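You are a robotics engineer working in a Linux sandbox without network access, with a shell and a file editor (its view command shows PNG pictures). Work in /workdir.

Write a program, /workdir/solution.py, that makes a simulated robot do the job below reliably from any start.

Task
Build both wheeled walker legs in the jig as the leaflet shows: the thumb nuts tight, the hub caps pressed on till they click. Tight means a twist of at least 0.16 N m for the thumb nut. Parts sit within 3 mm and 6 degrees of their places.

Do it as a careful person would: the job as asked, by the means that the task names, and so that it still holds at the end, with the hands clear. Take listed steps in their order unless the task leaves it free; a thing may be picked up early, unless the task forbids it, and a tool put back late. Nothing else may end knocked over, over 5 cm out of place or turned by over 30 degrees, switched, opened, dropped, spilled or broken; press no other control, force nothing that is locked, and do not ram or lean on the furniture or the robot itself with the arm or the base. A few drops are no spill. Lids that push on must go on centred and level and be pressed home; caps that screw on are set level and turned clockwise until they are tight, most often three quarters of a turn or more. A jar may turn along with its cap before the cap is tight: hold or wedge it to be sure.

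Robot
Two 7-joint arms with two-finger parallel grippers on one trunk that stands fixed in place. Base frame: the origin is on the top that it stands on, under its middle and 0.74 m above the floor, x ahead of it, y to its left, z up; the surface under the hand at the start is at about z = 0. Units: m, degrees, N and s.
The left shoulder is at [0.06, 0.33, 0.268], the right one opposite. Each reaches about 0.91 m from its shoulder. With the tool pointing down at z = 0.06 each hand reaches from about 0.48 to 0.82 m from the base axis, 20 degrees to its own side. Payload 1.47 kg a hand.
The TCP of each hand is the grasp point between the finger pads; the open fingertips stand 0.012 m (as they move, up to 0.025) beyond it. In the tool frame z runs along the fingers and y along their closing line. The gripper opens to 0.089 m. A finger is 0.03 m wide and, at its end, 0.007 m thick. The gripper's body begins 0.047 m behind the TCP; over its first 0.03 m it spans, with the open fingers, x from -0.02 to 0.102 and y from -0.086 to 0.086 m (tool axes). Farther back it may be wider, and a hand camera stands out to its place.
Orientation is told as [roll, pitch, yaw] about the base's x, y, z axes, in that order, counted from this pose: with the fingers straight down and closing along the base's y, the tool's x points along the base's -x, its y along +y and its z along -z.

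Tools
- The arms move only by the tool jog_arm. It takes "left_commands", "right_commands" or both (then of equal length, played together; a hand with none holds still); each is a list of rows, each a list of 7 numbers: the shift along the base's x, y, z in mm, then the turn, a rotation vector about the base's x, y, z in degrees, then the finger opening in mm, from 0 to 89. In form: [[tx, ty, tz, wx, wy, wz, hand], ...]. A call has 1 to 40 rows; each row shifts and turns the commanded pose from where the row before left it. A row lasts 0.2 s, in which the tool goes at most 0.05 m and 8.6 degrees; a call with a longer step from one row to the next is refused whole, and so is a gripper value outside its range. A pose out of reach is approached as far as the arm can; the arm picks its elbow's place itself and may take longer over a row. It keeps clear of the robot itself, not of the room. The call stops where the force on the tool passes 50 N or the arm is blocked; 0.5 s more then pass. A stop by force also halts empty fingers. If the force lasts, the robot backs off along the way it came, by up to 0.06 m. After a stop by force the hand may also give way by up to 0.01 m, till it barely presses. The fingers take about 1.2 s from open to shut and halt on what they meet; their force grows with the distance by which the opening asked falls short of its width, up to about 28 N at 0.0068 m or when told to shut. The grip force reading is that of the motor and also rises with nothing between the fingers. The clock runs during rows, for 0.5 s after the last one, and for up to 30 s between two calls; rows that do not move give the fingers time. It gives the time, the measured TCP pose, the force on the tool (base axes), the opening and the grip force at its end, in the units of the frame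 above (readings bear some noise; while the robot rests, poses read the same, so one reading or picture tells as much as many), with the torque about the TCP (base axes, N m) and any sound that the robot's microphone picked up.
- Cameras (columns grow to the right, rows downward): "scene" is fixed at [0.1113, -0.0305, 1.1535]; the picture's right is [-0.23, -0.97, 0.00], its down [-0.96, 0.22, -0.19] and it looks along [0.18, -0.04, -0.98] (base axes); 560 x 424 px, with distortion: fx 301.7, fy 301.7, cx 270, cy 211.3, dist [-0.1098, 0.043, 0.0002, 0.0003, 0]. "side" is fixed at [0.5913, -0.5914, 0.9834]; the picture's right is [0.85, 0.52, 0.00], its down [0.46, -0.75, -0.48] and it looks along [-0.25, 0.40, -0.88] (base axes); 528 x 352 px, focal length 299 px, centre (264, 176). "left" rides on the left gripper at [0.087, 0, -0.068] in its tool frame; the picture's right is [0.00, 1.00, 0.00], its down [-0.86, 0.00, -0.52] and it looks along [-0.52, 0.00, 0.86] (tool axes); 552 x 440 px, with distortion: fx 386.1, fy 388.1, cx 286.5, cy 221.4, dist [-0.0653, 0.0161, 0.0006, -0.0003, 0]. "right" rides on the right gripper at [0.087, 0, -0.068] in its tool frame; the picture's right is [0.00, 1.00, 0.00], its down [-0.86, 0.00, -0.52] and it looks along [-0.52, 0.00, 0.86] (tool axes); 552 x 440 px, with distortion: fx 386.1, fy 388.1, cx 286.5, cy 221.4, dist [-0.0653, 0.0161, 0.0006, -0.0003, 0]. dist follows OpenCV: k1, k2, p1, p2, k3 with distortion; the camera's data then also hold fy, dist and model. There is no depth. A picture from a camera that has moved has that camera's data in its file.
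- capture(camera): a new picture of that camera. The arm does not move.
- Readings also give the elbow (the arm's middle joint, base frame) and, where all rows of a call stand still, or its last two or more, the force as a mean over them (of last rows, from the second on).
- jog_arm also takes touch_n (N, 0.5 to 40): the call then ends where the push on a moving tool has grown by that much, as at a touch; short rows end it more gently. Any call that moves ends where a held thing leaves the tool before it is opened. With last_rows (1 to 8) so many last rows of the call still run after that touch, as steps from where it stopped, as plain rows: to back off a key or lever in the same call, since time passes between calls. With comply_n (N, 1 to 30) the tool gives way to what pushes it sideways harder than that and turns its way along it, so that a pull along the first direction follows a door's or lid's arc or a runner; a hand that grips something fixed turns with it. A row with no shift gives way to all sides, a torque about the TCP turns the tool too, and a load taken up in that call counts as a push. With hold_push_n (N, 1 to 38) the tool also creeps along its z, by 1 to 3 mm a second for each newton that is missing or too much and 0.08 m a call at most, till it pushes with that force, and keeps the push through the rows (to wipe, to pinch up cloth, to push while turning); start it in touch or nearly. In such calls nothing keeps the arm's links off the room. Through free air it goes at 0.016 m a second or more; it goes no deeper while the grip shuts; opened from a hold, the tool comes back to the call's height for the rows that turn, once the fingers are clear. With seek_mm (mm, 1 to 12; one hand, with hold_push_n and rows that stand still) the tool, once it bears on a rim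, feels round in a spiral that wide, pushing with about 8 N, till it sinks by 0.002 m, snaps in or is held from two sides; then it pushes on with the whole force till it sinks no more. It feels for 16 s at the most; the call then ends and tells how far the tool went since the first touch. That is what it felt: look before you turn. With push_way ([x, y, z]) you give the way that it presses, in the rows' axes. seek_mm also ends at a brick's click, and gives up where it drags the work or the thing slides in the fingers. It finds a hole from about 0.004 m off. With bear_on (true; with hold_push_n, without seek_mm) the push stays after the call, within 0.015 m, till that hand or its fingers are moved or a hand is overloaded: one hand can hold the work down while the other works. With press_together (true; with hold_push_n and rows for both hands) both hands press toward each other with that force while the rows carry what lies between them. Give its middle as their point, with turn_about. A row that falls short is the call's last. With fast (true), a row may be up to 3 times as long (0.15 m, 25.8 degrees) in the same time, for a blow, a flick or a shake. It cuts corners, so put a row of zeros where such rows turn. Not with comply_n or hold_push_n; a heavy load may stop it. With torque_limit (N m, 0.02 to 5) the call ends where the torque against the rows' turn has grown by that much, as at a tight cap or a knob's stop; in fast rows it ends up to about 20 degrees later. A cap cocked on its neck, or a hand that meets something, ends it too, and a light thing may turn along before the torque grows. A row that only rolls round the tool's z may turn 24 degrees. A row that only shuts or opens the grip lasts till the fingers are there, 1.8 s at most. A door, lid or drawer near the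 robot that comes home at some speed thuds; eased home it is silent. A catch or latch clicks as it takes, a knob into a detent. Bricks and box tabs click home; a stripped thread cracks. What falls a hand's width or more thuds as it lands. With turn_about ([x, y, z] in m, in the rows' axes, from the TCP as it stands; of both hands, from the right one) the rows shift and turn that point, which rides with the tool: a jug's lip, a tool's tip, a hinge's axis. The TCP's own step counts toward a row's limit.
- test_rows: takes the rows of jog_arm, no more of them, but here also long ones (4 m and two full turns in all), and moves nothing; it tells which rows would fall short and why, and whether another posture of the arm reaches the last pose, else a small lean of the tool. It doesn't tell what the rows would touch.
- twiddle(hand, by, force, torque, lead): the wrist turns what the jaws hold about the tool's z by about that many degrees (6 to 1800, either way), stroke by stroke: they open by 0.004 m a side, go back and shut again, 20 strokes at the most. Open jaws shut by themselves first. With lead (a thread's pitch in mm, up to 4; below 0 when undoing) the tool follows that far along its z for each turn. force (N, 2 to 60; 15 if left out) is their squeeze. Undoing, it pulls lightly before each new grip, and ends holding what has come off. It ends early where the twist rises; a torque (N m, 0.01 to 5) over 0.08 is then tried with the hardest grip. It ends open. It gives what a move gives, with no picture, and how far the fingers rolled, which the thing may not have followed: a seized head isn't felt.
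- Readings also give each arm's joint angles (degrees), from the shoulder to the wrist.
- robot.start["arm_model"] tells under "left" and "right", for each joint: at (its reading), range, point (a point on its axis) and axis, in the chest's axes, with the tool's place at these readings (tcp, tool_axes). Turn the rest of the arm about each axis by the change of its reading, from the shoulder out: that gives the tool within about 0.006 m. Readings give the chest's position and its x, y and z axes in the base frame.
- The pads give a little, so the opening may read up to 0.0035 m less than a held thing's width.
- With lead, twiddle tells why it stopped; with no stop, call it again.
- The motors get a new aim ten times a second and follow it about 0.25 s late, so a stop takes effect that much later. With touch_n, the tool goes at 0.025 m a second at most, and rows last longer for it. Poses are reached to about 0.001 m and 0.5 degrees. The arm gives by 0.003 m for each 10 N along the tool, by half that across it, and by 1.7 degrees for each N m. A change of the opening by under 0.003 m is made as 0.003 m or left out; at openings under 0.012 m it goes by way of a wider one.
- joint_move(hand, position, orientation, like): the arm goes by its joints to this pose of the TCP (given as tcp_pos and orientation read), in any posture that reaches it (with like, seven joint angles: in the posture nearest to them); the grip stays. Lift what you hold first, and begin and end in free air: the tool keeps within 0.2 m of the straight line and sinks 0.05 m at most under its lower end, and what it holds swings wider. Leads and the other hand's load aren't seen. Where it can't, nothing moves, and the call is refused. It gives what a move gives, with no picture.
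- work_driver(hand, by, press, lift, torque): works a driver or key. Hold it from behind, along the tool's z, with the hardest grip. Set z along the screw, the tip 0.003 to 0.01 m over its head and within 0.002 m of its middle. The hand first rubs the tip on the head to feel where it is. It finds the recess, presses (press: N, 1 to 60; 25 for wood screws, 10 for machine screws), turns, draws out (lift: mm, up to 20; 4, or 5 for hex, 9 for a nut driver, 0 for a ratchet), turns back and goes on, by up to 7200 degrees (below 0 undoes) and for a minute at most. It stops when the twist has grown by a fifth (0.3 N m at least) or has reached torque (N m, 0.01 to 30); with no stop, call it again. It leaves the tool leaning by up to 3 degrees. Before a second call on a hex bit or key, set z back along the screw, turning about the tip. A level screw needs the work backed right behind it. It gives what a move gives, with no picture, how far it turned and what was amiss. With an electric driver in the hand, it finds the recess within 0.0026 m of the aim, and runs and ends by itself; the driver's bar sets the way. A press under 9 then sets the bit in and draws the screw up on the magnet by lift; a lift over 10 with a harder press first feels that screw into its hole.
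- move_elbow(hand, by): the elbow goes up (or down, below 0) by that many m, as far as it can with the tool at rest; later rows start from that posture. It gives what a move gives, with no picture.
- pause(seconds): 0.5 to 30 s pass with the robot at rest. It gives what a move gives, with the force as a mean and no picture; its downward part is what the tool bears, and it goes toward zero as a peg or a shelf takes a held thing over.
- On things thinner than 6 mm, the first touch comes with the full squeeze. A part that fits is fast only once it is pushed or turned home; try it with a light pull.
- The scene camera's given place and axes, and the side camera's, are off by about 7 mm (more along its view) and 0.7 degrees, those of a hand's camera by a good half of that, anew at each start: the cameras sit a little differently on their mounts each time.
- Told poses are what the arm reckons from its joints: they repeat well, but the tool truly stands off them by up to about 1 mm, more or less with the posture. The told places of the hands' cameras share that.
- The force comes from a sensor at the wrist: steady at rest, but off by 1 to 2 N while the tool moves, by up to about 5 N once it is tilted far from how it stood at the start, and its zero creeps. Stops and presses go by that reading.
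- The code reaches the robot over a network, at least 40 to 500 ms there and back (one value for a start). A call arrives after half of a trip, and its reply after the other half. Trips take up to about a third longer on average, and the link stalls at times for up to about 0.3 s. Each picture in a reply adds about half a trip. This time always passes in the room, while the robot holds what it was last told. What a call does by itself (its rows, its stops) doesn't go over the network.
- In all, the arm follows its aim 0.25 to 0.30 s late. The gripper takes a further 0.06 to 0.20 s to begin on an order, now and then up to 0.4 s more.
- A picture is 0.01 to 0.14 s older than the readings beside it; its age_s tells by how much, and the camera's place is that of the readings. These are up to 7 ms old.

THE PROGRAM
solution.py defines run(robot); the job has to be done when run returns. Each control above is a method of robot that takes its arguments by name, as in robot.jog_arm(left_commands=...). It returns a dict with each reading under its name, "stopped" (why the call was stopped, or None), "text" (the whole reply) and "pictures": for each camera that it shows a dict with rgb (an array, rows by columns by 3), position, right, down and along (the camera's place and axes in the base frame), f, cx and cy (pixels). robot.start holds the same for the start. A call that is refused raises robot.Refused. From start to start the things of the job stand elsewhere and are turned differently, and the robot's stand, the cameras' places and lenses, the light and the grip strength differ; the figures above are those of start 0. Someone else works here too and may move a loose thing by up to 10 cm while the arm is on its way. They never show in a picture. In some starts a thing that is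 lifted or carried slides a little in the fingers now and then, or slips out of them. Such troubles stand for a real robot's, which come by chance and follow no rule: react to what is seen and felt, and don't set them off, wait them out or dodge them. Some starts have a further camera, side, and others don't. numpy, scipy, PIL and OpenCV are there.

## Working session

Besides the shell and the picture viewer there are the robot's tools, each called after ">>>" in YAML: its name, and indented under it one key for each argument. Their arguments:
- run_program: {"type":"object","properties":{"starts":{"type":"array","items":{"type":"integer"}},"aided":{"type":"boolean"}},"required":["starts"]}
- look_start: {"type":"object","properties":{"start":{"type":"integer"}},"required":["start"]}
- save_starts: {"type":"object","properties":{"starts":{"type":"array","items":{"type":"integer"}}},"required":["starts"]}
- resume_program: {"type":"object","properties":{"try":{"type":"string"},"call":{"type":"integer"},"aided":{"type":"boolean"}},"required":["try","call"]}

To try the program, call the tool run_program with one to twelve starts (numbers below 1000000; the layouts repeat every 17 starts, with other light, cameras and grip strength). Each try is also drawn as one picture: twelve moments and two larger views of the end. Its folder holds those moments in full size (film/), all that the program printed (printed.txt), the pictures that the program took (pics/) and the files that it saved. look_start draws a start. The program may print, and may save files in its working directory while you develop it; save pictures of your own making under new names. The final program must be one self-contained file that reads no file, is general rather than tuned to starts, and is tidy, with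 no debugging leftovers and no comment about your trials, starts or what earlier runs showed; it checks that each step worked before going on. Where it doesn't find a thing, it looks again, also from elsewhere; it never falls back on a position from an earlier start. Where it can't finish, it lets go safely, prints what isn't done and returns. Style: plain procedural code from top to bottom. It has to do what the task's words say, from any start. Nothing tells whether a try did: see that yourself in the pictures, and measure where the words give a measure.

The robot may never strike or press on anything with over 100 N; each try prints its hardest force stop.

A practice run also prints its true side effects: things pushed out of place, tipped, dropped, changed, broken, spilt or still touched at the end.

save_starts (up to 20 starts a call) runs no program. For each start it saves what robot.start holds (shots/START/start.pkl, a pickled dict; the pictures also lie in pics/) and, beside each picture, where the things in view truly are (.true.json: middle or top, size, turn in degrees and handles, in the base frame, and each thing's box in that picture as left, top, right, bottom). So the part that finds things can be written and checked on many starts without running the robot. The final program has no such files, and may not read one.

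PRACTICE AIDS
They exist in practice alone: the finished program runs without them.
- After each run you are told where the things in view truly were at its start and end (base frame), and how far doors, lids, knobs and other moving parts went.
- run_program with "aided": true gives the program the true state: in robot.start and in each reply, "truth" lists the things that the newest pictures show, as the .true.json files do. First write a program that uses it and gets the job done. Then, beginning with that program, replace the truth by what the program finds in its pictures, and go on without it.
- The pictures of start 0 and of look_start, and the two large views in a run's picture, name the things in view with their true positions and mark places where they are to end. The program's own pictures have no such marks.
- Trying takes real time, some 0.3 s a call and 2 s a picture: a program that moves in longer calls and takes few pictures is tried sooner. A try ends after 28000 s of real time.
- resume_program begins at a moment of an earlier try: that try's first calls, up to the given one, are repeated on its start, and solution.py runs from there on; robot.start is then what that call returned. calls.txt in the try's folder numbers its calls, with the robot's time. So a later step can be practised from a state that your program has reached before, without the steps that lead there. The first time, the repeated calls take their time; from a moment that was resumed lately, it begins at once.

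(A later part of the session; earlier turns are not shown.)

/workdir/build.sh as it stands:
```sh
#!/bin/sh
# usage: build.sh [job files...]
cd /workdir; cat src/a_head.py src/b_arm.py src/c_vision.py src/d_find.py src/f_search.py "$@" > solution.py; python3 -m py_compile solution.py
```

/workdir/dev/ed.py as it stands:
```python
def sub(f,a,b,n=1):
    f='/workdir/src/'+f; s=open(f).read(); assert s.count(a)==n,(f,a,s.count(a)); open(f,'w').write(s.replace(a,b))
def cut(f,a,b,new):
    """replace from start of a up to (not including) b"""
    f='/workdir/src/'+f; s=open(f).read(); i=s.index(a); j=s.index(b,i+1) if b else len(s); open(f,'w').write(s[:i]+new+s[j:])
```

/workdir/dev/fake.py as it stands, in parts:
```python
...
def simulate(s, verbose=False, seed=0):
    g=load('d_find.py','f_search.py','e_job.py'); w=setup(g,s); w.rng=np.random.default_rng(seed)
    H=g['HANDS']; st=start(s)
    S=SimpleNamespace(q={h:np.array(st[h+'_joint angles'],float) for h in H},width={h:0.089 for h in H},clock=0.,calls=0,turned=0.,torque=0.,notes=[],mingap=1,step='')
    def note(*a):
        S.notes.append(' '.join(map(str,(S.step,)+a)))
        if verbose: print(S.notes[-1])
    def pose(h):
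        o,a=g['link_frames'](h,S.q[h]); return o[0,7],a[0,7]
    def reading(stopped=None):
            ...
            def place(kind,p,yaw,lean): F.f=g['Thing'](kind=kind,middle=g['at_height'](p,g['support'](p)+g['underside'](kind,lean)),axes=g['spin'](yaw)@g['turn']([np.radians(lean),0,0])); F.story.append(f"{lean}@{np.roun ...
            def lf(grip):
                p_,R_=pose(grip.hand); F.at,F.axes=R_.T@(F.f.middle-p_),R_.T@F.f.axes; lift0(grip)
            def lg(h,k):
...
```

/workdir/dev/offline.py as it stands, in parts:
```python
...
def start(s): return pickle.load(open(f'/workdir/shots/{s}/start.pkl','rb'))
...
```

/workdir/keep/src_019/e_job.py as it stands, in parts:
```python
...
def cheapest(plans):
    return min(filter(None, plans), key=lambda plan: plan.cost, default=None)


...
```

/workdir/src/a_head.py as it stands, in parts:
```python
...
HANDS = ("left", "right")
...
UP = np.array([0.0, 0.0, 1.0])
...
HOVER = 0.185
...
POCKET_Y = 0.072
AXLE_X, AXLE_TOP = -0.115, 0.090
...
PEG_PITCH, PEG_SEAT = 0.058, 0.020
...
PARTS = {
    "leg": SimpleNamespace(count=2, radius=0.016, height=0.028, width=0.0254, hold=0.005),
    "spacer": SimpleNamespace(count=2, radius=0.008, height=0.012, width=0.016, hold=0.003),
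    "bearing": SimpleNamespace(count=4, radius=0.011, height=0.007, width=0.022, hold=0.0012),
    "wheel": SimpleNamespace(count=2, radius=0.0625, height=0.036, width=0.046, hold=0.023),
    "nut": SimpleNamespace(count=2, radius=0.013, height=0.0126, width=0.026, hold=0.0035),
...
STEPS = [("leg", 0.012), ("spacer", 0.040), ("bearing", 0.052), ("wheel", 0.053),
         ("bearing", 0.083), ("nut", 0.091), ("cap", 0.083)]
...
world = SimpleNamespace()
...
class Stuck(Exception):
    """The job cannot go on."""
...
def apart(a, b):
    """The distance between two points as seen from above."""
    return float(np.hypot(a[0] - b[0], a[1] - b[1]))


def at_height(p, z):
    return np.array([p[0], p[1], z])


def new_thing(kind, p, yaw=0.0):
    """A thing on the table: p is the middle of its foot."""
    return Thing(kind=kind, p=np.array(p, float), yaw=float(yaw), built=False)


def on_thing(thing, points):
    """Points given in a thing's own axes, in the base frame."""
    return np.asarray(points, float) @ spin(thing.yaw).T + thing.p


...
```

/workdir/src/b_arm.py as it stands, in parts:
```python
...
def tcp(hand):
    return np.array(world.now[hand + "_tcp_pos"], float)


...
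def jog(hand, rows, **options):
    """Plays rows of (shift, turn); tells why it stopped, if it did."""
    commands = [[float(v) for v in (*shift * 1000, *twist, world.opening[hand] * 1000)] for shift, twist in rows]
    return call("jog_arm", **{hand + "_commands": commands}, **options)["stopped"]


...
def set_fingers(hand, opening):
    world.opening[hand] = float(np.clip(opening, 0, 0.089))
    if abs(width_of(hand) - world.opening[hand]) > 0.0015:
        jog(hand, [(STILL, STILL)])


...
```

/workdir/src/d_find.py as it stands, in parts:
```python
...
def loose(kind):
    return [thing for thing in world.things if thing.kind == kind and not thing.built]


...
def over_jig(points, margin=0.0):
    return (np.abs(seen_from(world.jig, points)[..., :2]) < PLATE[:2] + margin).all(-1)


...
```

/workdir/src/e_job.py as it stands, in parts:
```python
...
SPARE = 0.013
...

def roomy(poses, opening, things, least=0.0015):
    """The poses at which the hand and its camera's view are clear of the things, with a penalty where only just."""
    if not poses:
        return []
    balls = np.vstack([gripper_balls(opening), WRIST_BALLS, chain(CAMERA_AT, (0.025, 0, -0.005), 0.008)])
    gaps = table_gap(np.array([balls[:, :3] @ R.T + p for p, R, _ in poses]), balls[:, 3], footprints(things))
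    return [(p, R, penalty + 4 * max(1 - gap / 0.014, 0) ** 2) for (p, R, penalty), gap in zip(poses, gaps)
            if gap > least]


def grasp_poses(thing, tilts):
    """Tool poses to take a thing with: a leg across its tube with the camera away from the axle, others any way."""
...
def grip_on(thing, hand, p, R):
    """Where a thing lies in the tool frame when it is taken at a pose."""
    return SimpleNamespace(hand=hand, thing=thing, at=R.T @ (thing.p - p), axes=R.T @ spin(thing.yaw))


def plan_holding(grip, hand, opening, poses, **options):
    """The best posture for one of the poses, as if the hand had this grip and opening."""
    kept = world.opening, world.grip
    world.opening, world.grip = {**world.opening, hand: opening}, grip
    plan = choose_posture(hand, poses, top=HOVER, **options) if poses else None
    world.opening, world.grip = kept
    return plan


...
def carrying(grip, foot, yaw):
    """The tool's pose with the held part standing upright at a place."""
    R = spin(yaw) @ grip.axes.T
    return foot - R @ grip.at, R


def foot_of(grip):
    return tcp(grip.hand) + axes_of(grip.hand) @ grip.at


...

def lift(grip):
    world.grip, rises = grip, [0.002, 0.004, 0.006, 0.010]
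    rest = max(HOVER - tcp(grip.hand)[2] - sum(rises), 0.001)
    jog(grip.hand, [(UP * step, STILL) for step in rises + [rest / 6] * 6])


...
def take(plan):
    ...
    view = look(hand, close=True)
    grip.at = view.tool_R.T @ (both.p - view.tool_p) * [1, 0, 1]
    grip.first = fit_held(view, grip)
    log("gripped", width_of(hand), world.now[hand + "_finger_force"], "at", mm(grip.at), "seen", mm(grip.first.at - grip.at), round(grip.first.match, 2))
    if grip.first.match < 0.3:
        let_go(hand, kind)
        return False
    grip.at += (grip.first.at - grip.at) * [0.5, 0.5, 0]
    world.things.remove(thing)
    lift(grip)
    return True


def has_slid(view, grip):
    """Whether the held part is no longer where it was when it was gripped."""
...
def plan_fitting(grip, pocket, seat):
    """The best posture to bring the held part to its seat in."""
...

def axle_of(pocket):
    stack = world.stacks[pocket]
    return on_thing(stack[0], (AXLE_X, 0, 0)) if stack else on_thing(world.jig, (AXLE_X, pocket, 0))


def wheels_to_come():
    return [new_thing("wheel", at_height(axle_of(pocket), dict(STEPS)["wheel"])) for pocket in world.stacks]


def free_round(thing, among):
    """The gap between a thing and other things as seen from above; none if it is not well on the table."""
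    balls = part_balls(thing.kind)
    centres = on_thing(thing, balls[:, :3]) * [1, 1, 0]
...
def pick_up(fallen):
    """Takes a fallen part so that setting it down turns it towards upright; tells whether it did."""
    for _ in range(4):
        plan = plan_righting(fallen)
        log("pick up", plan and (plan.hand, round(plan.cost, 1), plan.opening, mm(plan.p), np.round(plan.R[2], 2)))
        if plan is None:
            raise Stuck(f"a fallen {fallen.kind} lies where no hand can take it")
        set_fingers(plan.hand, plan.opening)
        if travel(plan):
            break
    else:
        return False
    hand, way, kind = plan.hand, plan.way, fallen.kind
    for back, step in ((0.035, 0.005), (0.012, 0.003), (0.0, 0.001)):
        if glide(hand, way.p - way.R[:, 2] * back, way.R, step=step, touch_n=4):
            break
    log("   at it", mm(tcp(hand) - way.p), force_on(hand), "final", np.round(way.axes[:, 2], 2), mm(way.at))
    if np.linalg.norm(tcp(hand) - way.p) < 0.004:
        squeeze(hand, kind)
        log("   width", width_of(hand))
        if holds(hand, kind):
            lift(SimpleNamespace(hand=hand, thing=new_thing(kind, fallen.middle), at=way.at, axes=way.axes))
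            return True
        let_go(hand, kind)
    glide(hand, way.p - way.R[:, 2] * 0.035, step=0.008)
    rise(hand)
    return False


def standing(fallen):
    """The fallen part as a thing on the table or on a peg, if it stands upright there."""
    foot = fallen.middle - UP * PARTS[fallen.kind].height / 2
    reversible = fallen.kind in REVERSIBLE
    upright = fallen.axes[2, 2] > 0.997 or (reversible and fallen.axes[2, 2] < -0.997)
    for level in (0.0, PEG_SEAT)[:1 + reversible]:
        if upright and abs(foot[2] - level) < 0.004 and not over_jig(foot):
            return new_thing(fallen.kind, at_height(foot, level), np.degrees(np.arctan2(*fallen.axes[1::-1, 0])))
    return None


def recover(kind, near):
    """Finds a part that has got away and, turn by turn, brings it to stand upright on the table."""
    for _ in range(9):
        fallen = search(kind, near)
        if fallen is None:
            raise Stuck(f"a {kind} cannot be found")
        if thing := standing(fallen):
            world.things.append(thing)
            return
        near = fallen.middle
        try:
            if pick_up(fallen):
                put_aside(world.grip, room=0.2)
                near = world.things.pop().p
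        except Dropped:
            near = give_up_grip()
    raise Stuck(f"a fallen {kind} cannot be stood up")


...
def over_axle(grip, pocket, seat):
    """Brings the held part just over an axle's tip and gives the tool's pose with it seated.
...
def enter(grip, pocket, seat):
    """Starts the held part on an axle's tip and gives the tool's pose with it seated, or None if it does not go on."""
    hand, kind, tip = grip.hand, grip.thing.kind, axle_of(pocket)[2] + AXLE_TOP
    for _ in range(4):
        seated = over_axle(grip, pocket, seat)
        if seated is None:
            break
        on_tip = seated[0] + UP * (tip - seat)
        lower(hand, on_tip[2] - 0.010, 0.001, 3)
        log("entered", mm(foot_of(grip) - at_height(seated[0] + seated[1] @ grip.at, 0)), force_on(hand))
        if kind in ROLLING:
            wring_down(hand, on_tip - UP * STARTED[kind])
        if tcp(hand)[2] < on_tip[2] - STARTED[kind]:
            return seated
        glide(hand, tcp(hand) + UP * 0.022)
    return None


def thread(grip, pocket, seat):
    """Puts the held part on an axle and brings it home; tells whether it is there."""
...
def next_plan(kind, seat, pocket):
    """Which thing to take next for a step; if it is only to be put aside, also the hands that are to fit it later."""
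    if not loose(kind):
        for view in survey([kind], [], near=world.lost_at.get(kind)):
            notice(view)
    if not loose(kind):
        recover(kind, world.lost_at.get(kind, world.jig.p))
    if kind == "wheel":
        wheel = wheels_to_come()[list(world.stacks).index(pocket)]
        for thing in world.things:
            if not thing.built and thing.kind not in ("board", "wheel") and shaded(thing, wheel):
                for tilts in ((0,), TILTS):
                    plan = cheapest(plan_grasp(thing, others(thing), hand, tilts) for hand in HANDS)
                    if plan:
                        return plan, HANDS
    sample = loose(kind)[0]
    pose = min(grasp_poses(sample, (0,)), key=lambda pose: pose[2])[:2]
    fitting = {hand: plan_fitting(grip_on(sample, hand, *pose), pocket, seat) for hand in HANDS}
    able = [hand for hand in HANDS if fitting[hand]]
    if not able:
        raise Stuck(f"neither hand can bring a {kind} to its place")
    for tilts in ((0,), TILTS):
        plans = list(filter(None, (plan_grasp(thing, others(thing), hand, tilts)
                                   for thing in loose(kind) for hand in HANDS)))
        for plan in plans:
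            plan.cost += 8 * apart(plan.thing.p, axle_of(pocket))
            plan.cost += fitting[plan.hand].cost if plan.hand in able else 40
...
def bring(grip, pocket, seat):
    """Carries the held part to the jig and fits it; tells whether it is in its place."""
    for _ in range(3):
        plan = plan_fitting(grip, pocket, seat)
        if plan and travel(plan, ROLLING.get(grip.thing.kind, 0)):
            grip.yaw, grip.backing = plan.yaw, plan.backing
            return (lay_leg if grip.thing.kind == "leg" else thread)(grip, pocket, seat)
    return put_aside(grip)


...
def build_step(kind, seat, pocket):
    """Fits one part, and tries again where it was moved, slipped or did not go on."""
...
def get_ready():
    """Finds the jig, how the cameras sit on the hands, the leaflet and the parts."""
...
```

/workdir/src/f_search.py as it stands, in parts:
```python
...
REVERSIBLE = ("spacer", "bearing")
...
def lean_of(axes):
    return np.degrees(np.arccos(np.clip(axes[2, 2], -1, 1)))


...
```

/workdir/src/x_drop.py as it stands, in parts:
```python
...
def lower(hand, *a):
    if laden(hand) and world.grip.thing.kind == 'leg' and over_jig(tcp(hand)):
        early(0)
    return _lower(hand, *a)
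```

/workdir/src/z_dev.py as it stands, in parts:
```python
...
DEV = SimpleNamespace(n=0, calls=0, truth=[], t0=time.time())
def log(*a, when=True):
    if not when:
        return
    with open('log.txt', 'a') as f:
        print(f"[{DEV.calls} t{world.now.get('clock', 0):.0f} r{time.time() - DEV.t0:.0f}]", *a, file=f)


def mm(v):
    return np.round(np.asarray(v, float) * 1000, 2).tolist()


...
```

```bash
cd /workdir/dev; cp -r ../src ../keep/src_022; cat > e2.py <<'EOF'
from ed import *
sub('e_job.py','''    world.things.remove(thing)
    lift(grip)
    return True
''','''    world.things.remove(thing)
    world.grip = grip
    if not on_axle(thing):
        lift(hand)
    return True
''')
sub('e_job.py','''def lift(grip):
    world.grip, rises = grip, [0.002, 0.004, 0.006, 0.010]
    rest = max(HOVER - tcp(grip.hand)[2] - sum(rises), 0.001)
    jog(grip.hand, [''','''def lift(hand):
    rises = [0.002, 0.004, 0.006, 0.010]
    rest = max(HOVER - tcp(hand)[2] - sum(rises), 0.001)
    jog(hand, [''')
sub('e_job.py','''            lift(SimpleNamespace(hand=hand, thing=new_thing(kind, fallen.middle), at=way.at, axes=way.axes))
''','''            world.grip = SimpleNamespace(hand=hand, thing=new_thing(kind, fallen.middle), at=way.at, axes=way.axes)
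            lift(hand)
''')
sub('e_job.py','''def axle_of(pocket):
    stack = world.stacks[pocket]
    return on_thing(stack[0], (AXLE_X, 0, 0)) if stack else on_thing(world.jig, (AXLE_X, pocket, 0))


''','')
sub('e_job.py','''def roomy(poses''','''def axle_of(pocket):
    stack = world.stacks[pocket]
    return on_thing(stack[0], (AXLE_X, 0, 0)) if stack else on_thing(world.jig, (AXLE_X, pocket, 0))


def on_axle(thing):
    """Whether a part sits on the axle whose turn it is. Pulling it off there could lift the leg out of the jig."""
    pocket = min(world.stacks, key=lambda pocket: len(world.stacks[pocket]))
    return thing.kind != "leg" and thing.p[2] > 0.03 and apart(thing.p, axle_of(pocket)) < 0.003


def roomy(poses''')
sub('e_job.py','''def plan_holding(''','''def plain_grip(thing, hand):
    return grip_on(thing, hand, *min(grasp_poses(thing, (0,)), key=lambda pose: pose[2])[:2])


def plan_holding(''')
cut('e_job.py','def standing','def recover','''def standing(fallen):
    """The fallen part as a thing on the table, on a peg or on its axle, if it stands upright there."""
    kind, lean = fallen.kind, lean_of(fallen.axes)
    lean = min(lean, 180 - lean) if kind in REVERSIBLE else lean
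    yaw = np.degrees(np.arctan2(*fallen.axes[1::-1, 0])) if kind == "leg" else 0.0
    thing = new_thing(kind, fallen.middle - UP * PARTS[kind].height / 2, yaw)
    if lean < 15 and on_axle(thing):
        return thing
    for level in (0.0, PEG_SEAT) if kind in REVERSIBLE else (0.0,):
        if lean < 4.5 and abs(thing.p[2] - level) < 0.004 and not over_jig(thing.p):
            return new_thing(kind, at_height(thing.p, level), yaw)
    return None


''')
sub('e_job.py','brings it to stand upright on the table."""','brings it to stand upright."""')
sub('e_job.py','''        seated = over_axle(grip, pocket, seat)
        if seated is None:
            break
        on_tip = seated[0] + UP * (tip - seat)
        lower(hand, on_tip[2] - 0.010, 0.001, 3)
''','''        foot = foot_of(grip)
        seated = carrying(grip, at_height(foot, seat), grip.yaw) if foot[2] < tip else over_axle(grip, pocket, seat)
        if seated is None:
            break
        on_tip = seated[0] + UP * (tip - seat)
        lower(hand, min(on_tip[2] - 0.010, tcp(hand)[2]), 0.001, 3)
''')
sub('e_job.py','''    if kind == "wheel":
        wheel = wheels_to_come()''','''    for thing in filter(on_axle, loose(kind)):
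        if plan := cheapest(plan_fitting(plain_grip(thing, hand), pocket, seat) for hand in HANDS):
            plan.thing, plan.opening, plan.p = thing, PARTS[kind].width + SPARE, plan.p + thing.p - plan.foot
            return plan, None
    if kind == "wheel":
        wheel = wheels_to_come()''')
sub('e_job.py','''    sample = loose(kind)[0]
    pose = min(grasp_poses(sample, (0,)), key=lambda pose: pose[2])[:2]
    fitting = {hand: plan_fitting(grip_on(sample, hand, *pose), pocket, seat) for hand in HANDS}
''','''    fitting = {hand: plan_fitting(plain_grip(loose(kind)[0], hand), pocket, seat) for hand in HANDS}
''')
sub('e_job.py','''    for _ in range(3):
        plan = plan_fitting(grip, pocket, seat)
''','''    if on_axle(grip.thing):
        grip.yaw, grip.backing = grip.thing.yaw, 0.0
        return thread(grip, pocket, seat)
    for _ in range(3):
        plan = plan_fitting(grip, pocket, seat)
''')
s=open('fake.py').read()
s=s.replace("""def lf(grip):
                p_,R_=pose(grip.hand); F.at,F.axes=R_.T@(F.f.middle-p_),R_.T@F.f.axes; lift0(grip)""","""def lf(h):
                p_,R_=pose(h); F.at,F.axes=R_.T@(F.f.middle-p_),R_.T@F.f.axes; lift0(h)""")
open('fake.py','w').write(s)
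EOF
python3 e2.py; cat ../src/x_drop.py; cat ../src/x_test.py; cat ../src/x_nut.py
```

```text
# practice only: let go early once per step, to exercise the recovery
_over_axle, _lower = over_axle, lower
DEV.early = set()


def early(height):
    key = tuple(np.round(world.robot.start['pictures']['left']['position'], 3))
    mode = {(0.37, -0.083, 0.341): (1, 0.0), (0.376, 0.01, 0.33): (0, 0.012)}.get(key)
    if mode and DEV.step % 2 == mode[0] and DEV.step not in DEV.early:
        DEV.early.add(DEV.step)
        g = world.grip
        glide(g.hand, tcp(g.hand) + UP * mode[1] * height + UP * 1e-4)
        log('LET GO EARLY', mm(foot_of(g)))
        set_fingers(g.hand, PARTS[g.thing.kind].width + 0.012)


def over_axle(*a):
    r = _over_axle(*a)
    if r is not None:
        early(1)
    return r


def lower(hand, *a):
    if laden(hand) and world.grip.thing.kind == 'leg' and over_jig(tcp(hand)):
        early(0)
    return _lower(hand, *a)
RESUME, FIRST, LAST = None, 0, 14

_build_step, _get_ready, _run = build_step, get_ready, run
DEV.step = 0


def get_ready():
    if RESUME:
        return restore(world.robot, RESUME)
    _get_ready()
    log('mounts', {h: (mm(m[:3]), np.degrees(m[3:])) for h, m in world.mount.items()}, 'jig', mm(world.jig.p), world.jig.yaw, 'leaflet', vars(world.leaflet), {k: missing(k) for k in PARTS})
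    checkpoint('0')


def build_step(*a):
    k = DEV.step
    DEV.step += 1
    if FIRST <= k < LAST:
        log('=====', k, a)
        try:
            _build_step(*a)
        except Exception as why:
            log('STUCK', why)
            raise
        checkpoint(str(k + 1))
        log('ALL DONE', when=k == 13)


def run(robot):
    import traceback
    try:
        _run(robot)
    except Exception:
        log('CRASH', traceback.format_exc())


def run(robot):
    import traceback
    world.robot, world.now, world.heard, world.grip = robot, robot.start, "", None
    world.rng, world.things, world.lost_at = np.random.default_rng(0), [], {}
    world.opening, world.mount = {'left': 0.018, 'right': 0.089}, dict.fromkeys(HANDS, np.zeros(6))
    world.jig = new_thing('jig', (0.34, -0.01, 0))
    world.leaflet = new_thing('leaflet', (0.519, -0.01, 0), -2); world.leaflet.half_width = 0.222
    hand = 'left'
    log(robot.start['text'][:1500])
    p = at_height(tcp(hand), 0.1195)
    try:
        for k in range(9):
            ahead = roll_room(hand, 1, 320, p)
            log('before', world.now[hand + "_wrist_torque"], force_on(hand), width_of(hand), world.now[hand + "_finger_force"])
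            snug = jog(hand, [(-UP * 0.0015, STILL)] + rolls(ahead), torque_limit=0.1)
            log("   stroke", ahead, snug, mm(tcp(hand) - p), force_on(hand), world.now[hand + "_wrist_torque"], width_of(hand), world.now[hand + "_finger_force"], joints_of(hand))
            wind_back(hand, p, 320)
            look(hand, close=True)
            log('   nut', true_of(new_thing('nut', at_height(p, 0.091))))
            squeeze(hand, "nut")
        for k in range(2):
            log('tighten ->', tighten(hand, p))
            log('   ', world.now['text'][:600])
        wind_back(hand, p, 100)
        look(hand, close=True)
        log('   nut', true_of(new_thing('nut', at_height(p, 0.091))))
    except Exception:
        log(traceback.format_exc())
```

```bash
cd /workdir; cat > src/x_exp4.py <<'EOF'


# practice only: one leg, with parts let go over the axle
_over_axle = over_axle


def over_axle(*a):
    r = _over_axle(*a)
    if r is not None and DEV.early:
        DEV.early = False
        g = world.grip
        log('===== LET GO EARLY', g.thing.kind, mm(foot_of(g)))
        set_fingers(g.hand, PARTS[g.thing.kind].width + 0.012)
    return r


def run(robot):
    import traceback
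    world.robot, world.now, world.heard, world.grip = robot, robot.start, "", None
    world.rng, world.things, world.lost_at = np.random.default_rng(0), [], {}
    world.stacks = {POCKET_Y: []}
    world.opening, world.mount = dict.fromkeys(HANDS, 0.089), dict.fromkeys(HANDS, np.zeros(6))
    key = abs(sum(robot.start['pictures']['left']['position'])) * 1e3
    plans = {718: ([0, 1, 2], [1, 2]), 698: ([0, 5], [5]), 736: ([0, 1, 2, 3], [2, 3]), 862: ([0, 1, 2, 3, 4], [4]), 606: ([0, 5], [5]), 634: ([0, 1, 2, 3, 6], [6])}
    steps, drops = plans[min(plans, key=lambda k: abs(k - key))]
    get_ready()
    _pause = wind_back
    def limited(*a):
        if world.now['clock'] > 470:
            raise Stuck('enough')
        return _pause(*a)
    globals()['wind_back'] = limited
    try:
        for k in steps:
            DEV.early = k in drops
            log('===== STEP', k)
            build_step(*STEPS[k], POCKET_Y)
    except Exception:
        log('CRASH', traceback.format_exc()[-300:])
    log('END')
EOF
./build.sh src/e_job.py src/z_dev.py src/x_exp4.py; cd dev; timeout 200 python3 fake.py 1 10 2>&1 | grep -- "---"
```

```text
--- 1 seed 0: done clock 835 cpu 28 mingap 0.031 flips 0
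--- 10 seed 0: done clock 993 cpu 39 mingap 0.008 flips 2
```

>>> run_program:
  starts: [1,3,4,7,8,9]
  aided: true

```text
start 1: the program ran to its end; ended at 295 s after 155 calls; force stops 0; side effects: none; picture: runs/023_start1/film.png
truly, at the start (base frame, m): walker leg middle [0.397, -0.22, 0.045], turned -88.0 degrees; spacer middle [0.443, 0.304, 0.026], turned -90.0 degrees; ball bearing middle [0.444, 0.362, 0.024], turned -90.0 degrees; walker wheel middle [0.206, 0.231, 0.018], turned -154.0 degrees; ball bearing middle [0.444, 0.42, 0.024], turned -90.0 degrees; walker leg middle [0.423, -0.298, 0.045], turned -87.0 degrees; spacer middle [0.435, -0.371, 0.026], turned -94.0 degrees; ball bearing middle [0.431, -0.429, 0.024], turned -94.0 degrees; walker wheel middle [0.398, 0.141, 0.018], turned -117.0 degrees; ball bearing middle [0.426, -0.487, 0.024], turned -94.0 degrees; thumb nut middle [0.217, 0.089, 0.006], turned 112.0 degrees; hub cap middle [0.677, 0.299, 0.013], turned 150.0 degrees; thumb nut middle [0.271, -0.474, 0.006], turned -174.0 degrees; hub cap middle [0.548, -0.374, 0.013], turned -5.0 degrees; walker leaflet middle [0.679, -0.06, 0.133], turned -90.0 degrees; right parts board middle [0.431, -0.429, 0.013], turned -94.0 degrees
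truly, at the end (base frame, m): walker leg middle [0.39, 0.012, 0.057], turned -90.0 degrees; spacer middle [0.275, 0.012, 0.046], turned -135.0 degrees; ball bearing middle [0.444, 0.362, 0.024], turned -90.0 degrees; walker wheel middle [0.206, 0.231, 0.018], turned -154.0 degrees; ball bearing middle [0.444, 0.42, 0.024], turned -90.0 degrees; walker leg middle [0.423, -0.298, 0.045], turned -87.0 degrees; spacer middle [0.435, -0.371, 0.026], turned -94.0 degrees; ball bearing middle [0.431, -0.429, 0.024], turned -94.0 degrees; walker wheel middle [0.398, 0.141, 0.018], turned -117.0 degrees; ball bearing middle [0.426, -0.487, 0.024], turned -94.0 degrees; thumb nut middle [0.217, 0.089, 0.006], turned 112.0 degrees; hub cap middle [0.677, 0.299, 0.013], turned 150.0 degrees; thumb nut middle [0.271, -0.474, 0.006], turned -174.0 degrees; hub cap middle [0.548, -0.374, 0.013], turned -5.0 degrees; left parts board middle [0.444, 0.362, 0.013], turned -90.0 degrees; walker leaflet middle [0.679, -0.06, 0.133], turned -90.0 degrees

start 3: the program ran to its end; ended at 381 s after 198 calls; force stops 0; side effects: none; picture: runs/023_start3/film.png
truly, at the start (base frame, m): walker leg middle [0.327, -0.177, 0.045], turned -90.0 degrees; spacer middle [0.432, 0.364, 0.026], turned -82.0 degrees; ball bearing middle [0.423, 0.421, 0.024], turned -82.0 degrees; walker wheel middle [0.251, 0.447, 0.018], turned 19.0 degrees; ball bearing middle [0.415, 0.479, 0.024], turned -82.0 degrees; walker leg middle [0.297, -0.373, 0.045], turned 172.0 degrees; spacer middle [0.412, -0.259, 0.026], turned -92.0 degrees; ball bearing middle [0.41, -0.317, 0.024], turned -92.0 degrees; walker wheel middle [0.405, 0.188, 0.018], turned -66.0 degrees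; ball bearing middle [0.408, -0.375, 0.024], turned -92.0 degrees; thumb nut middle [0.542, 0.294, 0.006], turned 91.0 degrees; hub cap middle [0.593, 0.369, 0.013], turned 17.0 degrees; thumb nut middle [0.6, -0.315, 0.006], turned -30.0 degrees; hub cap middle [0.195, -0.359, 0.013], turned -148.0 degrees; walker leaflet middle [0.608, 0.002, 0.133], turned -88.0 degrees; right parts board middle [0.41, -0.317, 0.013], turned -92.0 degrees
truly, at the end (base frame, m): walker leg middle [0.34, 0.062, 0.057], turned -90.0 degrees; spacer middle [0.432, 0.364, 0.026], turned -82.0 degrees; ball bearing middle [0.423, 0.421, 0.024], turned -82.0 degrees; walker wheel middle [0.251, 0.447, 0.018], turned 19.0 degrees; ball bearing middle [0.415, 0.479, 0.024], turned -82.0 degrees; walker leg middle [0.297, -0.373, 0.045], turned 172.0 degrees; spacer middle [0.412, -0.259, 0.026], turned -92.0 degrees; ball bearing middle [0.41, -0.317, 0.024], turned -92.0 degrees; walker wheel middle [0.405, 0.188, 0.018], turned -66.0 degrees; ball bearing middle [0.408, -0.375, 0.024], turned -92.0 degrees; thumb nut middle [0.225, 0.063, 0.097], turned 103.0 degrees; hub cap middle [0.593, 0.369, 0.013], turned 17.0 degrees; thumb nut middle [0.6, -0.315, 0.006], turned -30.0 degrees; hub cap middle [0.195, -0.359, 0.013], turned -148.0 degrees; right parts board middle [0.41, -0.317, 0.013], turned -92.0 degrees; walker leaflet middle [0.608, 0.002, 0.133], turned -88.0 degrees

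start 4: the program ran to its end; ended at 415 s after 252 calls; force stops 0; side effects: none; picture: runs/023_start4/film.png
truly, at the start (base frame, m): walker leg middle [0.341, -0.316, 0.045], turned -81.0 degrees; spacer middle [0.362, 0.227, 0.026], turned -72.0 degrees; ball bearing middle [0.344, 0.282, 0.024], turned -72.0 degrees; walker wheel middle [0.128, 0.129, 0.018], turned 17.0 degrees; ball bearing middle [0.327, 0.337, 0.024], turned -72.0 degrees; walker leg middle [0.2, -0.556, 0.045], turned 152.0 degrees; spacer middle [0.335, -0.418, 0.026], turned -84.0 degrees; ball bearing middle [0.341, -0.476, 0.024], turned -84.0 degrees; walker wheel middle [0.405, 0.087, 0.018], turned -152.0 degrees; ball bearing middle [0.348, -0.534, 0.024], turned -84.0 degrees; thumb nut middle [0.282, 0.159, 0.006], turned -118.0 degrees; hub cap middle [0.562, 0.207, 0.013], turned 169.0 degrees; thumb nut middle [0.6, -0.442, 0.006], turned 7.0 degrees; hub cap middle [0.517, -0.562, 0.013], turned 70.0 degrees; walker leaflet middle [0.629, -0.11, 0.133], turned -90.0 degrees; right parts board middle [0.341, -0.476, 0.013], turned -84.0 degrees
truly, at the end (base frame, m): walker leg middle [0.34, -0.038, 0.057], turned -90.0 degrees; spacer middle [0.225, -0.038, 0.046], turned -70.0 degrees; ball bearing middle [0.344, 0.282, 0.024], turned -72.0 degrees; walker wheel middle [0.225, -0.038, 0.071], turned -3.0 degrees; ball bearing middle [0.327, 0.337, 0.024], turned -72.0 degrees; walker leg middle [0.2, -0.556, 0.045], turned 152.0 degrees; spacer middle [0.335, -0.418, 0.026], turned -84.0 degrees; ball bearing middle [0.225, -0.037, 0.055], turned 12.0 degrees; walker wheel middle [0.405, 0.087, 0.018], turned -152.0 degrees; ball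 bearing middle [0.348, -0.534, 0.024], turned -84.0 degrees; thumb nut middle [0.282, 0.159, 0.006], turned -118.0 degrees; hub cap middle [0.562, 0.207, 0.013], turned 169.0 degrees; thumb nut middle [0.6, -0.442, 0.006], turned 7.0 degrees; hub cap middle [0.517, -0.562, 0.013], turned 70.0 degrees; left parts board middle [0.344, 0.282, 0.013], turned -72.0 degrees; walker leaflet middle [0.629, -0.11, 0.133], turned -90.0 degrees

start 7: the program ran to its end; ended at 557 s after 296 calls; force stops 0; side effects: none; picture: runs/023_start7/film.png
truly, at the start (base frame, m): walker leg middle [0.217, -0.04, 0.045], turned -4.0 degrees; spacer middle [0.435, 0.276, 0.026], turned -99.0 degrees; ball bearing middle [0.443, 0.333, 0.024], turned -99.0 degrees; walker wheel middle [0.095, 0.17, 0.018], turned -16.0 degrees; ball bearing middle [0.452, 0.39, 0.024], turned -99.0 degrees; walker leg middle [0.261, -0.255, 0.045], turned -84.0 degrees; spacer middle [0.56, -0.305, 0.026], turned -111.0 degrees; ball bearing middle [0.539, -0.359, 0.024], turned -111.0 degrees; walker wheel middle [0.426, 0.145, 0.018], turned -30.0 degrees; ball bearing middle [0.518, -0.413, 0.024], turned -111.0 degrees; thumb nut middle [0.338, 0.312, 0.006], turned -157.0 degrees; hub cap middle [0.536, 0.276, 0.013], turned 71.0 degrees; thumb nut middle [0.486, -0.194, 0.006], turned -132.0 degrees; hub cap middle [0.354, -0.492, 0.013], turned -24.0 degrees; walker leaflet middle [0.664, -0.015, 0.133], turned -93.0 degrees; right parts board middle [0.539, -0.359, 0.013], turned -111.0 degrees
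truly, at the end (base frame, m): walker leg middle [0.331, -0.359, 0.045], turned 130.0 degrees; walker wheel middle [0.095, 0.17, 0.018], turned -16.0 degrees; ball bearing middle [0.276, 0.011, 0.087], turned 147.0 degrees; walker leg middle [0.391, 0.011, 0.057], turned -90.0 degrees; spacer middle [0.56, -0.305, 0.026], turned -111.0 degrees; ball bearing middle [0.539, -0.359, 0.024], turned -111.0 degrees; walker wheel middle [0.276, 0.011, 0.071], turned -60.0 degrees; ball bearing middle [0.518, -0.413, 0.024], turned -111.0 degrees; thumb nut middle [0.338, 0.312, 0.006], turned -157.0 degrees; hub cap middle [0.536, 0.276, 0.013], turned 71.0 degrees; thumb nut middle [0.486, -0.194, 0.006], turned -132.0 degrees; hub cap middle [0.354, -0.492, 0.013], turned -24.0 degrees; right parts board middle [0.539, -0.359, 0.013], turned -111.0 degrees; walker leaflet middle [0.664, -0.015, 0.133], turned -93.0 degrees; left parts board middle [0.444, 0.333, 0.013], turned -99.0 degrees

start 8: the program ran to its end; ended at 336 s after 190 calls; force stops 0; side effects: none; picture: runs/023_start8/film.png
truly, at the start (base frame, m): walker leg middle [0.389, -0.209, 0.045], turned 87.0 degrees; spacer middle [0.476, 0.32, 0.026], turned -60.0 degrees; ball bearing middle [0.447, 0.37, 0.024], turned -60.0 degrees; walker wheel middle [0.235, 0.218, 0.018], turned 125.0 degrees; ball bearing middle [0.418, 0.42, 0.024], turned -60.0 degrees; walker leg middle [0.27, -0.418, 0.045], turned 176.0 degrees; spacer middle [0.454, -0.291, 0.026], turned -84.0 degrees; ball bearing middle [0.46, -0.349, 0.024], turned -84.0 degrees; walker wheel middle [0.48, 0.153, 0.018], turned -96.0 degrees; ball bearing middle [0.465, -0.406, 0.024], turned -84.0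 degrees; thumb nut middle [0.356, 0.133, 0.006], turned 46.0 degrees; hub cap middle [0.623, 0.269, 0.013], turned 103.0 degrees; thumb nut middle [0.333, -0.398, 0.006], turned 85.0 degrees; hub cap middle [0.424, -0.481, 0.013], turned 14.0 degrees; walker leaflet middle [0.678, -0.078, 0.133], turned -89.0 degrees; right parts board middle [0.46, -0.349, 0.013], turned -84.0 degrees
truly, at the end (base frame, m): walker leg middle [0.391, 0.012, 0.057], turned -90.0 degrees; spacer middle [0.476, 0.32, 0.026], turned -60.0 degrees; ball bearing middle [0.447, 0.37, 0.024], turned -60.0 degrees; walker wheel middle [0.235, 0.218, 0.018], turned 125.0 degrees; ball bearing middle [0.418, 0.42, 0.024], turned -60.0 degrees; walker leg middle [0.27, -0.418, 0.045], turned 176.0 degrees; spacer middle [0.454, -0.291, 0.026], turned -84.0 degrees; ball bearing middle [0.46, -0.349, 0.024], turned -84.0 degrees; walker wheel middle [0.48, 0.153, 0.018], turned -96.0 degrees; ball bearing middle [0.465, -0.406, 0.024], turned -84.0 degrees; thumb nut middle [0.276, 0.013, 0.097], turned 20.0 degrees; hub cap middle [0.623, 0.269, 0.013], turned 103.0 degrees; thumb nut middle [0.333, -0.398, 0.006], turned 85.0 degrees; hub cap middle [0.424, -0.481, 0.013], turned 14.0 degrees; right parts board middle [0.46, -0.349, 0.013], turned -84.0 degrees; walker leaflet middle [0.678, -0.078, 0.133], turned -89.0 degrees

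start 9: the program ran to its end; ended at 649 s after 295 calls; force stops 0; side effects: none; picture: runs/023_start9/film.png
truly, at the start (base frame, m): walker leg middle [0.306, -0.166, 0.045], turned -96.0 degrees; spacer middle [0.391, 0.331, 0.026], turned -98.0 degrees; ball bearing middle [0.399, 0.389, 0.024], turned -98.0 degrees; walker wheel middle [0.211, 0.404, 0.018], turned -16.0 degrees; ball bearing middle [0.407, 0.446, 0.024], turned -98.0 degrees; walker leg middle [0.31, -0.255, 0.045], turned -86.0 degrees; spacer middle [0.354, -0.337, 0.026], turned -73.0 degrees; ball bearing middle [0.371, -0.392, 0.024], turned -73.0 degrees; walker wheel middle [0.42, 0.205, 0.018], turned -90.0 degrees; ball bearing middle [0.388, -0.448, 0.024], turned -73.0 degrees; thumb nut middle [0.218, 0.145, 0.006], turned -40.0 degrees; hub cap middle [0.524, 0.415, 0.013], turned -148.0 degrees; thumb nut middle [0.259, -0.327, 0.006], turned 38.0 degrees; hub cap middle [0.503, -0.245, 0.013], turned 165.0 degrees; walker leaflet middle [0.626, 0.032, 0.133], turned -92.0 degrees; right parts board middle [0.371, -0.392, 0.013], turned -73.0 degrees
truly, at the end (base frame, m): walker leg middle [0.341, 0.062, 0.057], turned -90.0 degrees; spacer middle [0.226, 0.062, 0.046], turned -172.0 degrees; ball bearing middle [0.226, 0.062, 0.055], turned 123.0 degrees; walker wheel middle [0.211, 0.404, 0.018], turned -16.0 degrees; ball bearing middle [0.407, 0.446, 0.024], turned -98.0 degrees; walker leg middle [0.31, -0.255, 0.045], turned -86.0 degrees; spacer middle [0.354, -0.337, 0.026], turned -73.0 degrees; ball bearing middle [0.371, -0.392, 0.024], turned -73.0 degrees; walker wheel middle [0.226, 0.063, 0.071], turned -80.0 degrees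; ball bearing middle [0.388, -0.448, 0.024], turned -73.0 degrees; thumb nut middle [0.251, 0.201, 0.006], turned 0.0 degrees; hub cap middle [0.524, 0.415, 0.013], turned -148.0 degrees; thumb nut middle [0.259, -0.327, 0.006], turned 38.0 degrees; hub cap middle [0.226, 0.063, 0.096], turned -145.0 degrees; left parts board middle [0.399, 0.389, 0.013], turned -98.0 degrees; walker leaflet middle [0.626, 0.032, 0.133], turned -92.0 degrees
```

```bash
cd /workdir; for s in 1 3 4 7 8 9; do echo "=== $s"; sed -n '/LET GO/,$p' runs/023_start$s/log.txt | grep -E "LET GO|STEP|CRASH|Stuck|make_out|pick up|put aside|DROPPED|entered|in place|pressed|moved|no room|blocked|gripped|END" | sed -E 's/np.float64//g; s/\[[0-9]+, [0-9]+, [0-9]+\] //' | cut -c1-150 | head -18; done; tail -25 runs/023_start1/log.txt | cut -c1-200
```

```text
=== 1
[143 t272 r398] ===== LET GO EARLY spacer [274.25, 12.38, 107.01]
[144 t274 r400] DROPPED spacer [274.05, 12.23, 107.11]
[155 t294 r431] make_out spacer [274.05, 12.23, 107.11] [0.81, 0.78, 0.59, 0.56] [284.4, 12.2, 20.8] lean 89 proof 2.2 | [300.0, 13.7, 22.9] lean 56 p
[155 t294 r431] pick up None
[155 t294 r431] CRASH ^^^^^^^^^^^^^^^^^^^^^^^^^
    raise Stuck(f"a fallen {fallen.kind} lies where no hand can take it")
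<run_path>.Stuck: a fallen spacer lies where no hand can take it
[155 t294 r431] END
=== 3
[130 t238 r344] ===== LET GO EARLY nut [225.32, 61.89, 107.45]
[131 t239 r346] DROPPED nut [225.22, 61.89, 107.45]
[143 t257 r378] make_out nut [225.22, 61.89, 107.45] [0.97, 0.97, 0.97, 0.93] [224.9, 62.4, 104.0] lean 0 proof 3.1 | [223.9, 62.0, 104.2] lean 41 pro
[154 t278 r409] gripped 0.026 27.0 at [-0.25, -0.0, 28.9] seen [0.06, 0.0, 0.0] 1.0
[155 t280 r413] entered [0.0, 0.0, 98.0] [0.  0.1 0. ]
[198 t381 r589] nut in place? [-0.46, 2.09, 0.0] -0.0 m0.99 s1.00 true [0.225, 0.063] z[0.091, 0.103] tilt 0 yaw 103.0
[198 t381 r589] END
=== 4
[159 t255 r381] ===== LET GO EARLY bearing [224.22, -37.31, 107.33]
[160 t256 r382] DROPPED bearing [224.32, -37.21, 107.43]
[171 t275 r414] make_out bearing [224.32, -37.21, 107.43] [0.91, 0.9, 0.88, 0.61] [224.3, -37.2, 100.7] lean 6 proof 4.0 | [196.9, -37.9, 24.7] lean 6
[182 t291 r442] gripped 0.0221 27.1 at [-0.06, -0.0, 26.78] seen [0.29, -0.18, -0.0] 0.77
[183 t292 r445] entered [0.0, 0.0, 97.82] [ 0.1 -0.4  0.4]
[198 t336 r551] pressed 0.3 
[202 t340 r557] bearing in place? [-0.02, -0.92, 0.0] 0.0 m0.83 s1.00 true [0.224, -0.037] z[0.052, 0.06] tilt 2 yaw 12.0
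[202 t340 r557] ===== STEP 3
[214 t361 r590] gripped 0.048 26.5 at [-0.4, -0.0, 46.58] seen [-0.01, -0.05, 0.0] 0.57
[222 t373 r614] ===== LET GO EARLY wheel [223.82, -37.49, 107.02]
[223 t374 r617] DROPPED wheel [223.92, -37.39, 107.12]
[234 t392 r647] make_out wheel [223.92, -37.39, 107.12] [1.0, 1.0, 1.0, 1.0] [225.7, -37.4, 69.8] lean 0 proof 1.6 || true [0.226, -0.037] z[0.051, 0.
[245 t409 r678] gripped 0.048 27.9 at [-0.05, 0.0, 45.97] seen [0.25, -0.05, -0.0] 0.66
[246 t410 r681] entered [0.0, -0.02, 52.43] [ 0.6 -0.2  0.2]
[252 t415 r692] wheel in place? [-0.26, -0.19, -0.0] -0.0 m1.00 s1.00 true [0.225, -0.038] z[0.052, 0.09] tilt 1 yaw -3.0
[252 t415 r692] END
=== 7
[254 t485 r845] ===== LET GO EARLY bearing [274.78, 11.29, 106.51]
[255 t486 r847] DROPPED bearing [274.69, 11.25, 107.61]
[266 t505 r879] make_out bearing [274.69, 11.25, 107.61] [0.63, 0.58, 0.84, 0.57] [274.9, 11.3, 102.3] lean 11 proof 4.2 | [274.2, 14.2, 105.0] lean 8
[277 t524 r916] gripped 0.0221 27.3 at [0.24, -0.0, 26.21] seen [0.9, -0.16, -0.0] 0.45
[278 t526 r920] entered [0.2, 0.0, 100.19] [-0.1  0.2  0.9]
[292 t552 r1000] pressed -0.9 
[296 t556 r1007] bearing in place? [-1.32, 0.38, -0.0] -0.0 m0.87 s1.00 true [0.276, 0.011] z[0.083, 0.09] tilt 0 yaw 147.0
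[296 t556 r1007] END
=== 8
[125 t200 r291] ===== LET GO EARLY nut [275.38, 12.03, 107.38]
[126 t201 r293] DROPPED nut [275.58, 12.11, 106.98]
[137 t218 r320] make_out nut [275.58, 12.11, 106.98] [0.95, 0.89, 0.99, 0.91] [275.5, 12.2, 104.3] lean 0 proof 2.9 | [276.0, 11.2, 104.6] lean 43 pro
[148 t239 r350] gripped 0.0252 26.8 at [-1.13, -0.0, 29.48] seen [0.24, 0.1, 0.0] 1.0
[149 t240 r353] entered [0.0, 0.0, 99.62] [ 0.2  0.3 -0.2]
[190 t336 r528] nut in place? [0.54, 1.62, 0.0] -0.0 m0.79 s1.00 true [0.276, 0.013] z[0.091, 0.103] tilt 0 yaw 20.0
[190 t336 r528] END
=== 9
[255 t568 r940] ===== LET GO EARLY cap [225.83, 62.25, 107.71]
[256 t570 r943] DROPPED cap [226.79, 61.99, 107.51]
[267 t595 r987] make_out cap [226.79, 61.99, 107.51] [0.98, 0.96, 1.0, 1.0] [226.3, 62.1, 97.3] lean 0 proof 2.1 | [226.3, 62.2, 94.0] lean 180 proof 
[278 t618 r1034] gripped 0.0456 16.8 at [-0.37, 0.0, 31.64] seen [0.09, 0.06, -0.0] 0.99
[279 t620 r1040] entered [0.0, 0.0, 84.16] [0.2 0.1 0. ]
[291 t643 r1106] pressed -0.3 snap
[295 t648 r1116] cap in place? [-0.1, 0.35, 0.0] 0.0 m0.97 s1.00 true [0.226, 0.063] z[0.083, 0.109] tilt 0 yaw -145.0
[295 t648 r1116] END
[104 t204 r287] gripped 0.0247 27.2 at [10.5, -0.0, 30.34] seen [0.16, -0.05, -0.21] 1.0
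[109 t212 r301]    held [0.11, -0.03, -0.23] 1.0 [ 0.   -0.05  0.  ]
[112 t221 r312] leg down [0.63, 0.33, 0.27] [0.1 0.3 0.1] [-0.04, -0.22, 0.01] [0.0, 0.4, -179.8]
[115 t224 r318]    released [0.72, 0.35, 0.37] 1.17 0.98 true [0.39, 0.012] z[0.012, 0.102] tilt 0 yaw -90.0
[119 t229 r326] leg in place? [-0.15, 0.1, -0.0] 0.21 m1.00 s0.80 true [0.39, 0.012] z[0.012, 0.102] tilt 0 yaw -90.0
[119 t229 r326] ===== STEP 1
[125 t243 r347] spacer left high [443.33, 303.85, 20.0] -0.0 low [-0.2, -0.16, 0.0] m0.85 s1.00 both [0.4, -0.11, 0.81] m0.93 true [0.443, 0.304] z[0.02, 0.032] tilt 0 yaw -90.0
[130 t250 r358] gripped 0.0161 18.2 at [-0.5, -0.0, 28.49] seen [0.3, -0.07, -0.0] 0.73
[133 t259 r372] OFF right [ 42.  -2. -31. 116.  -1.  66. -65.] [ 21.8  -1.9 -11.  116.   -0.3  65.7 -65.7] None
[140 t268 r392]    held [-0.0, 0.1, 0.0] 0.62
[140 t268 r392] axle [-0.18, -0.13, 0.37] m0.87 s1.00 [274.44, 11.61, 11.63]
[143 t272 r398]    approach [-0.19, 0.72, 0.01] [-0.1 -0.   0. ]
[143 t272 r398] ===== LET GO EARLY spacer [274.25, 12.38, 107.01]
[144 t274 r400] DROPPED spacer [274.05, 12.23, 107.11]
[155 t294 r431] make_out spacer [274.05, 12.23, 107.11] [149, 152, 155] [0.81, 0.78, 0.59, 0.56] [284.4, 12.2, 20.8] lean 89 proof 2.2 | [300.0, 13.7, 22.9] lean 56 proof 0.9 | [302.3, 16.3, 29.4] lea
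[155 t294 r431] pick up None
[155 t294 r431] CRASH ^^^^^^^^^^^^^^^^^^^^^^^^^
  File "solution.py", line 1689, in recover
    if pick_up(fallen):
       ~~~~~~~^^^^^^^^
  File "solution.py", line 1640, in pick_up
    raise Stuck(f"a fallen {fallen.kind} lies where no hand can take it")
<run_path>.Stuck: a fallen spacer lies where no hand can take it

[155 t294 r431] END
```

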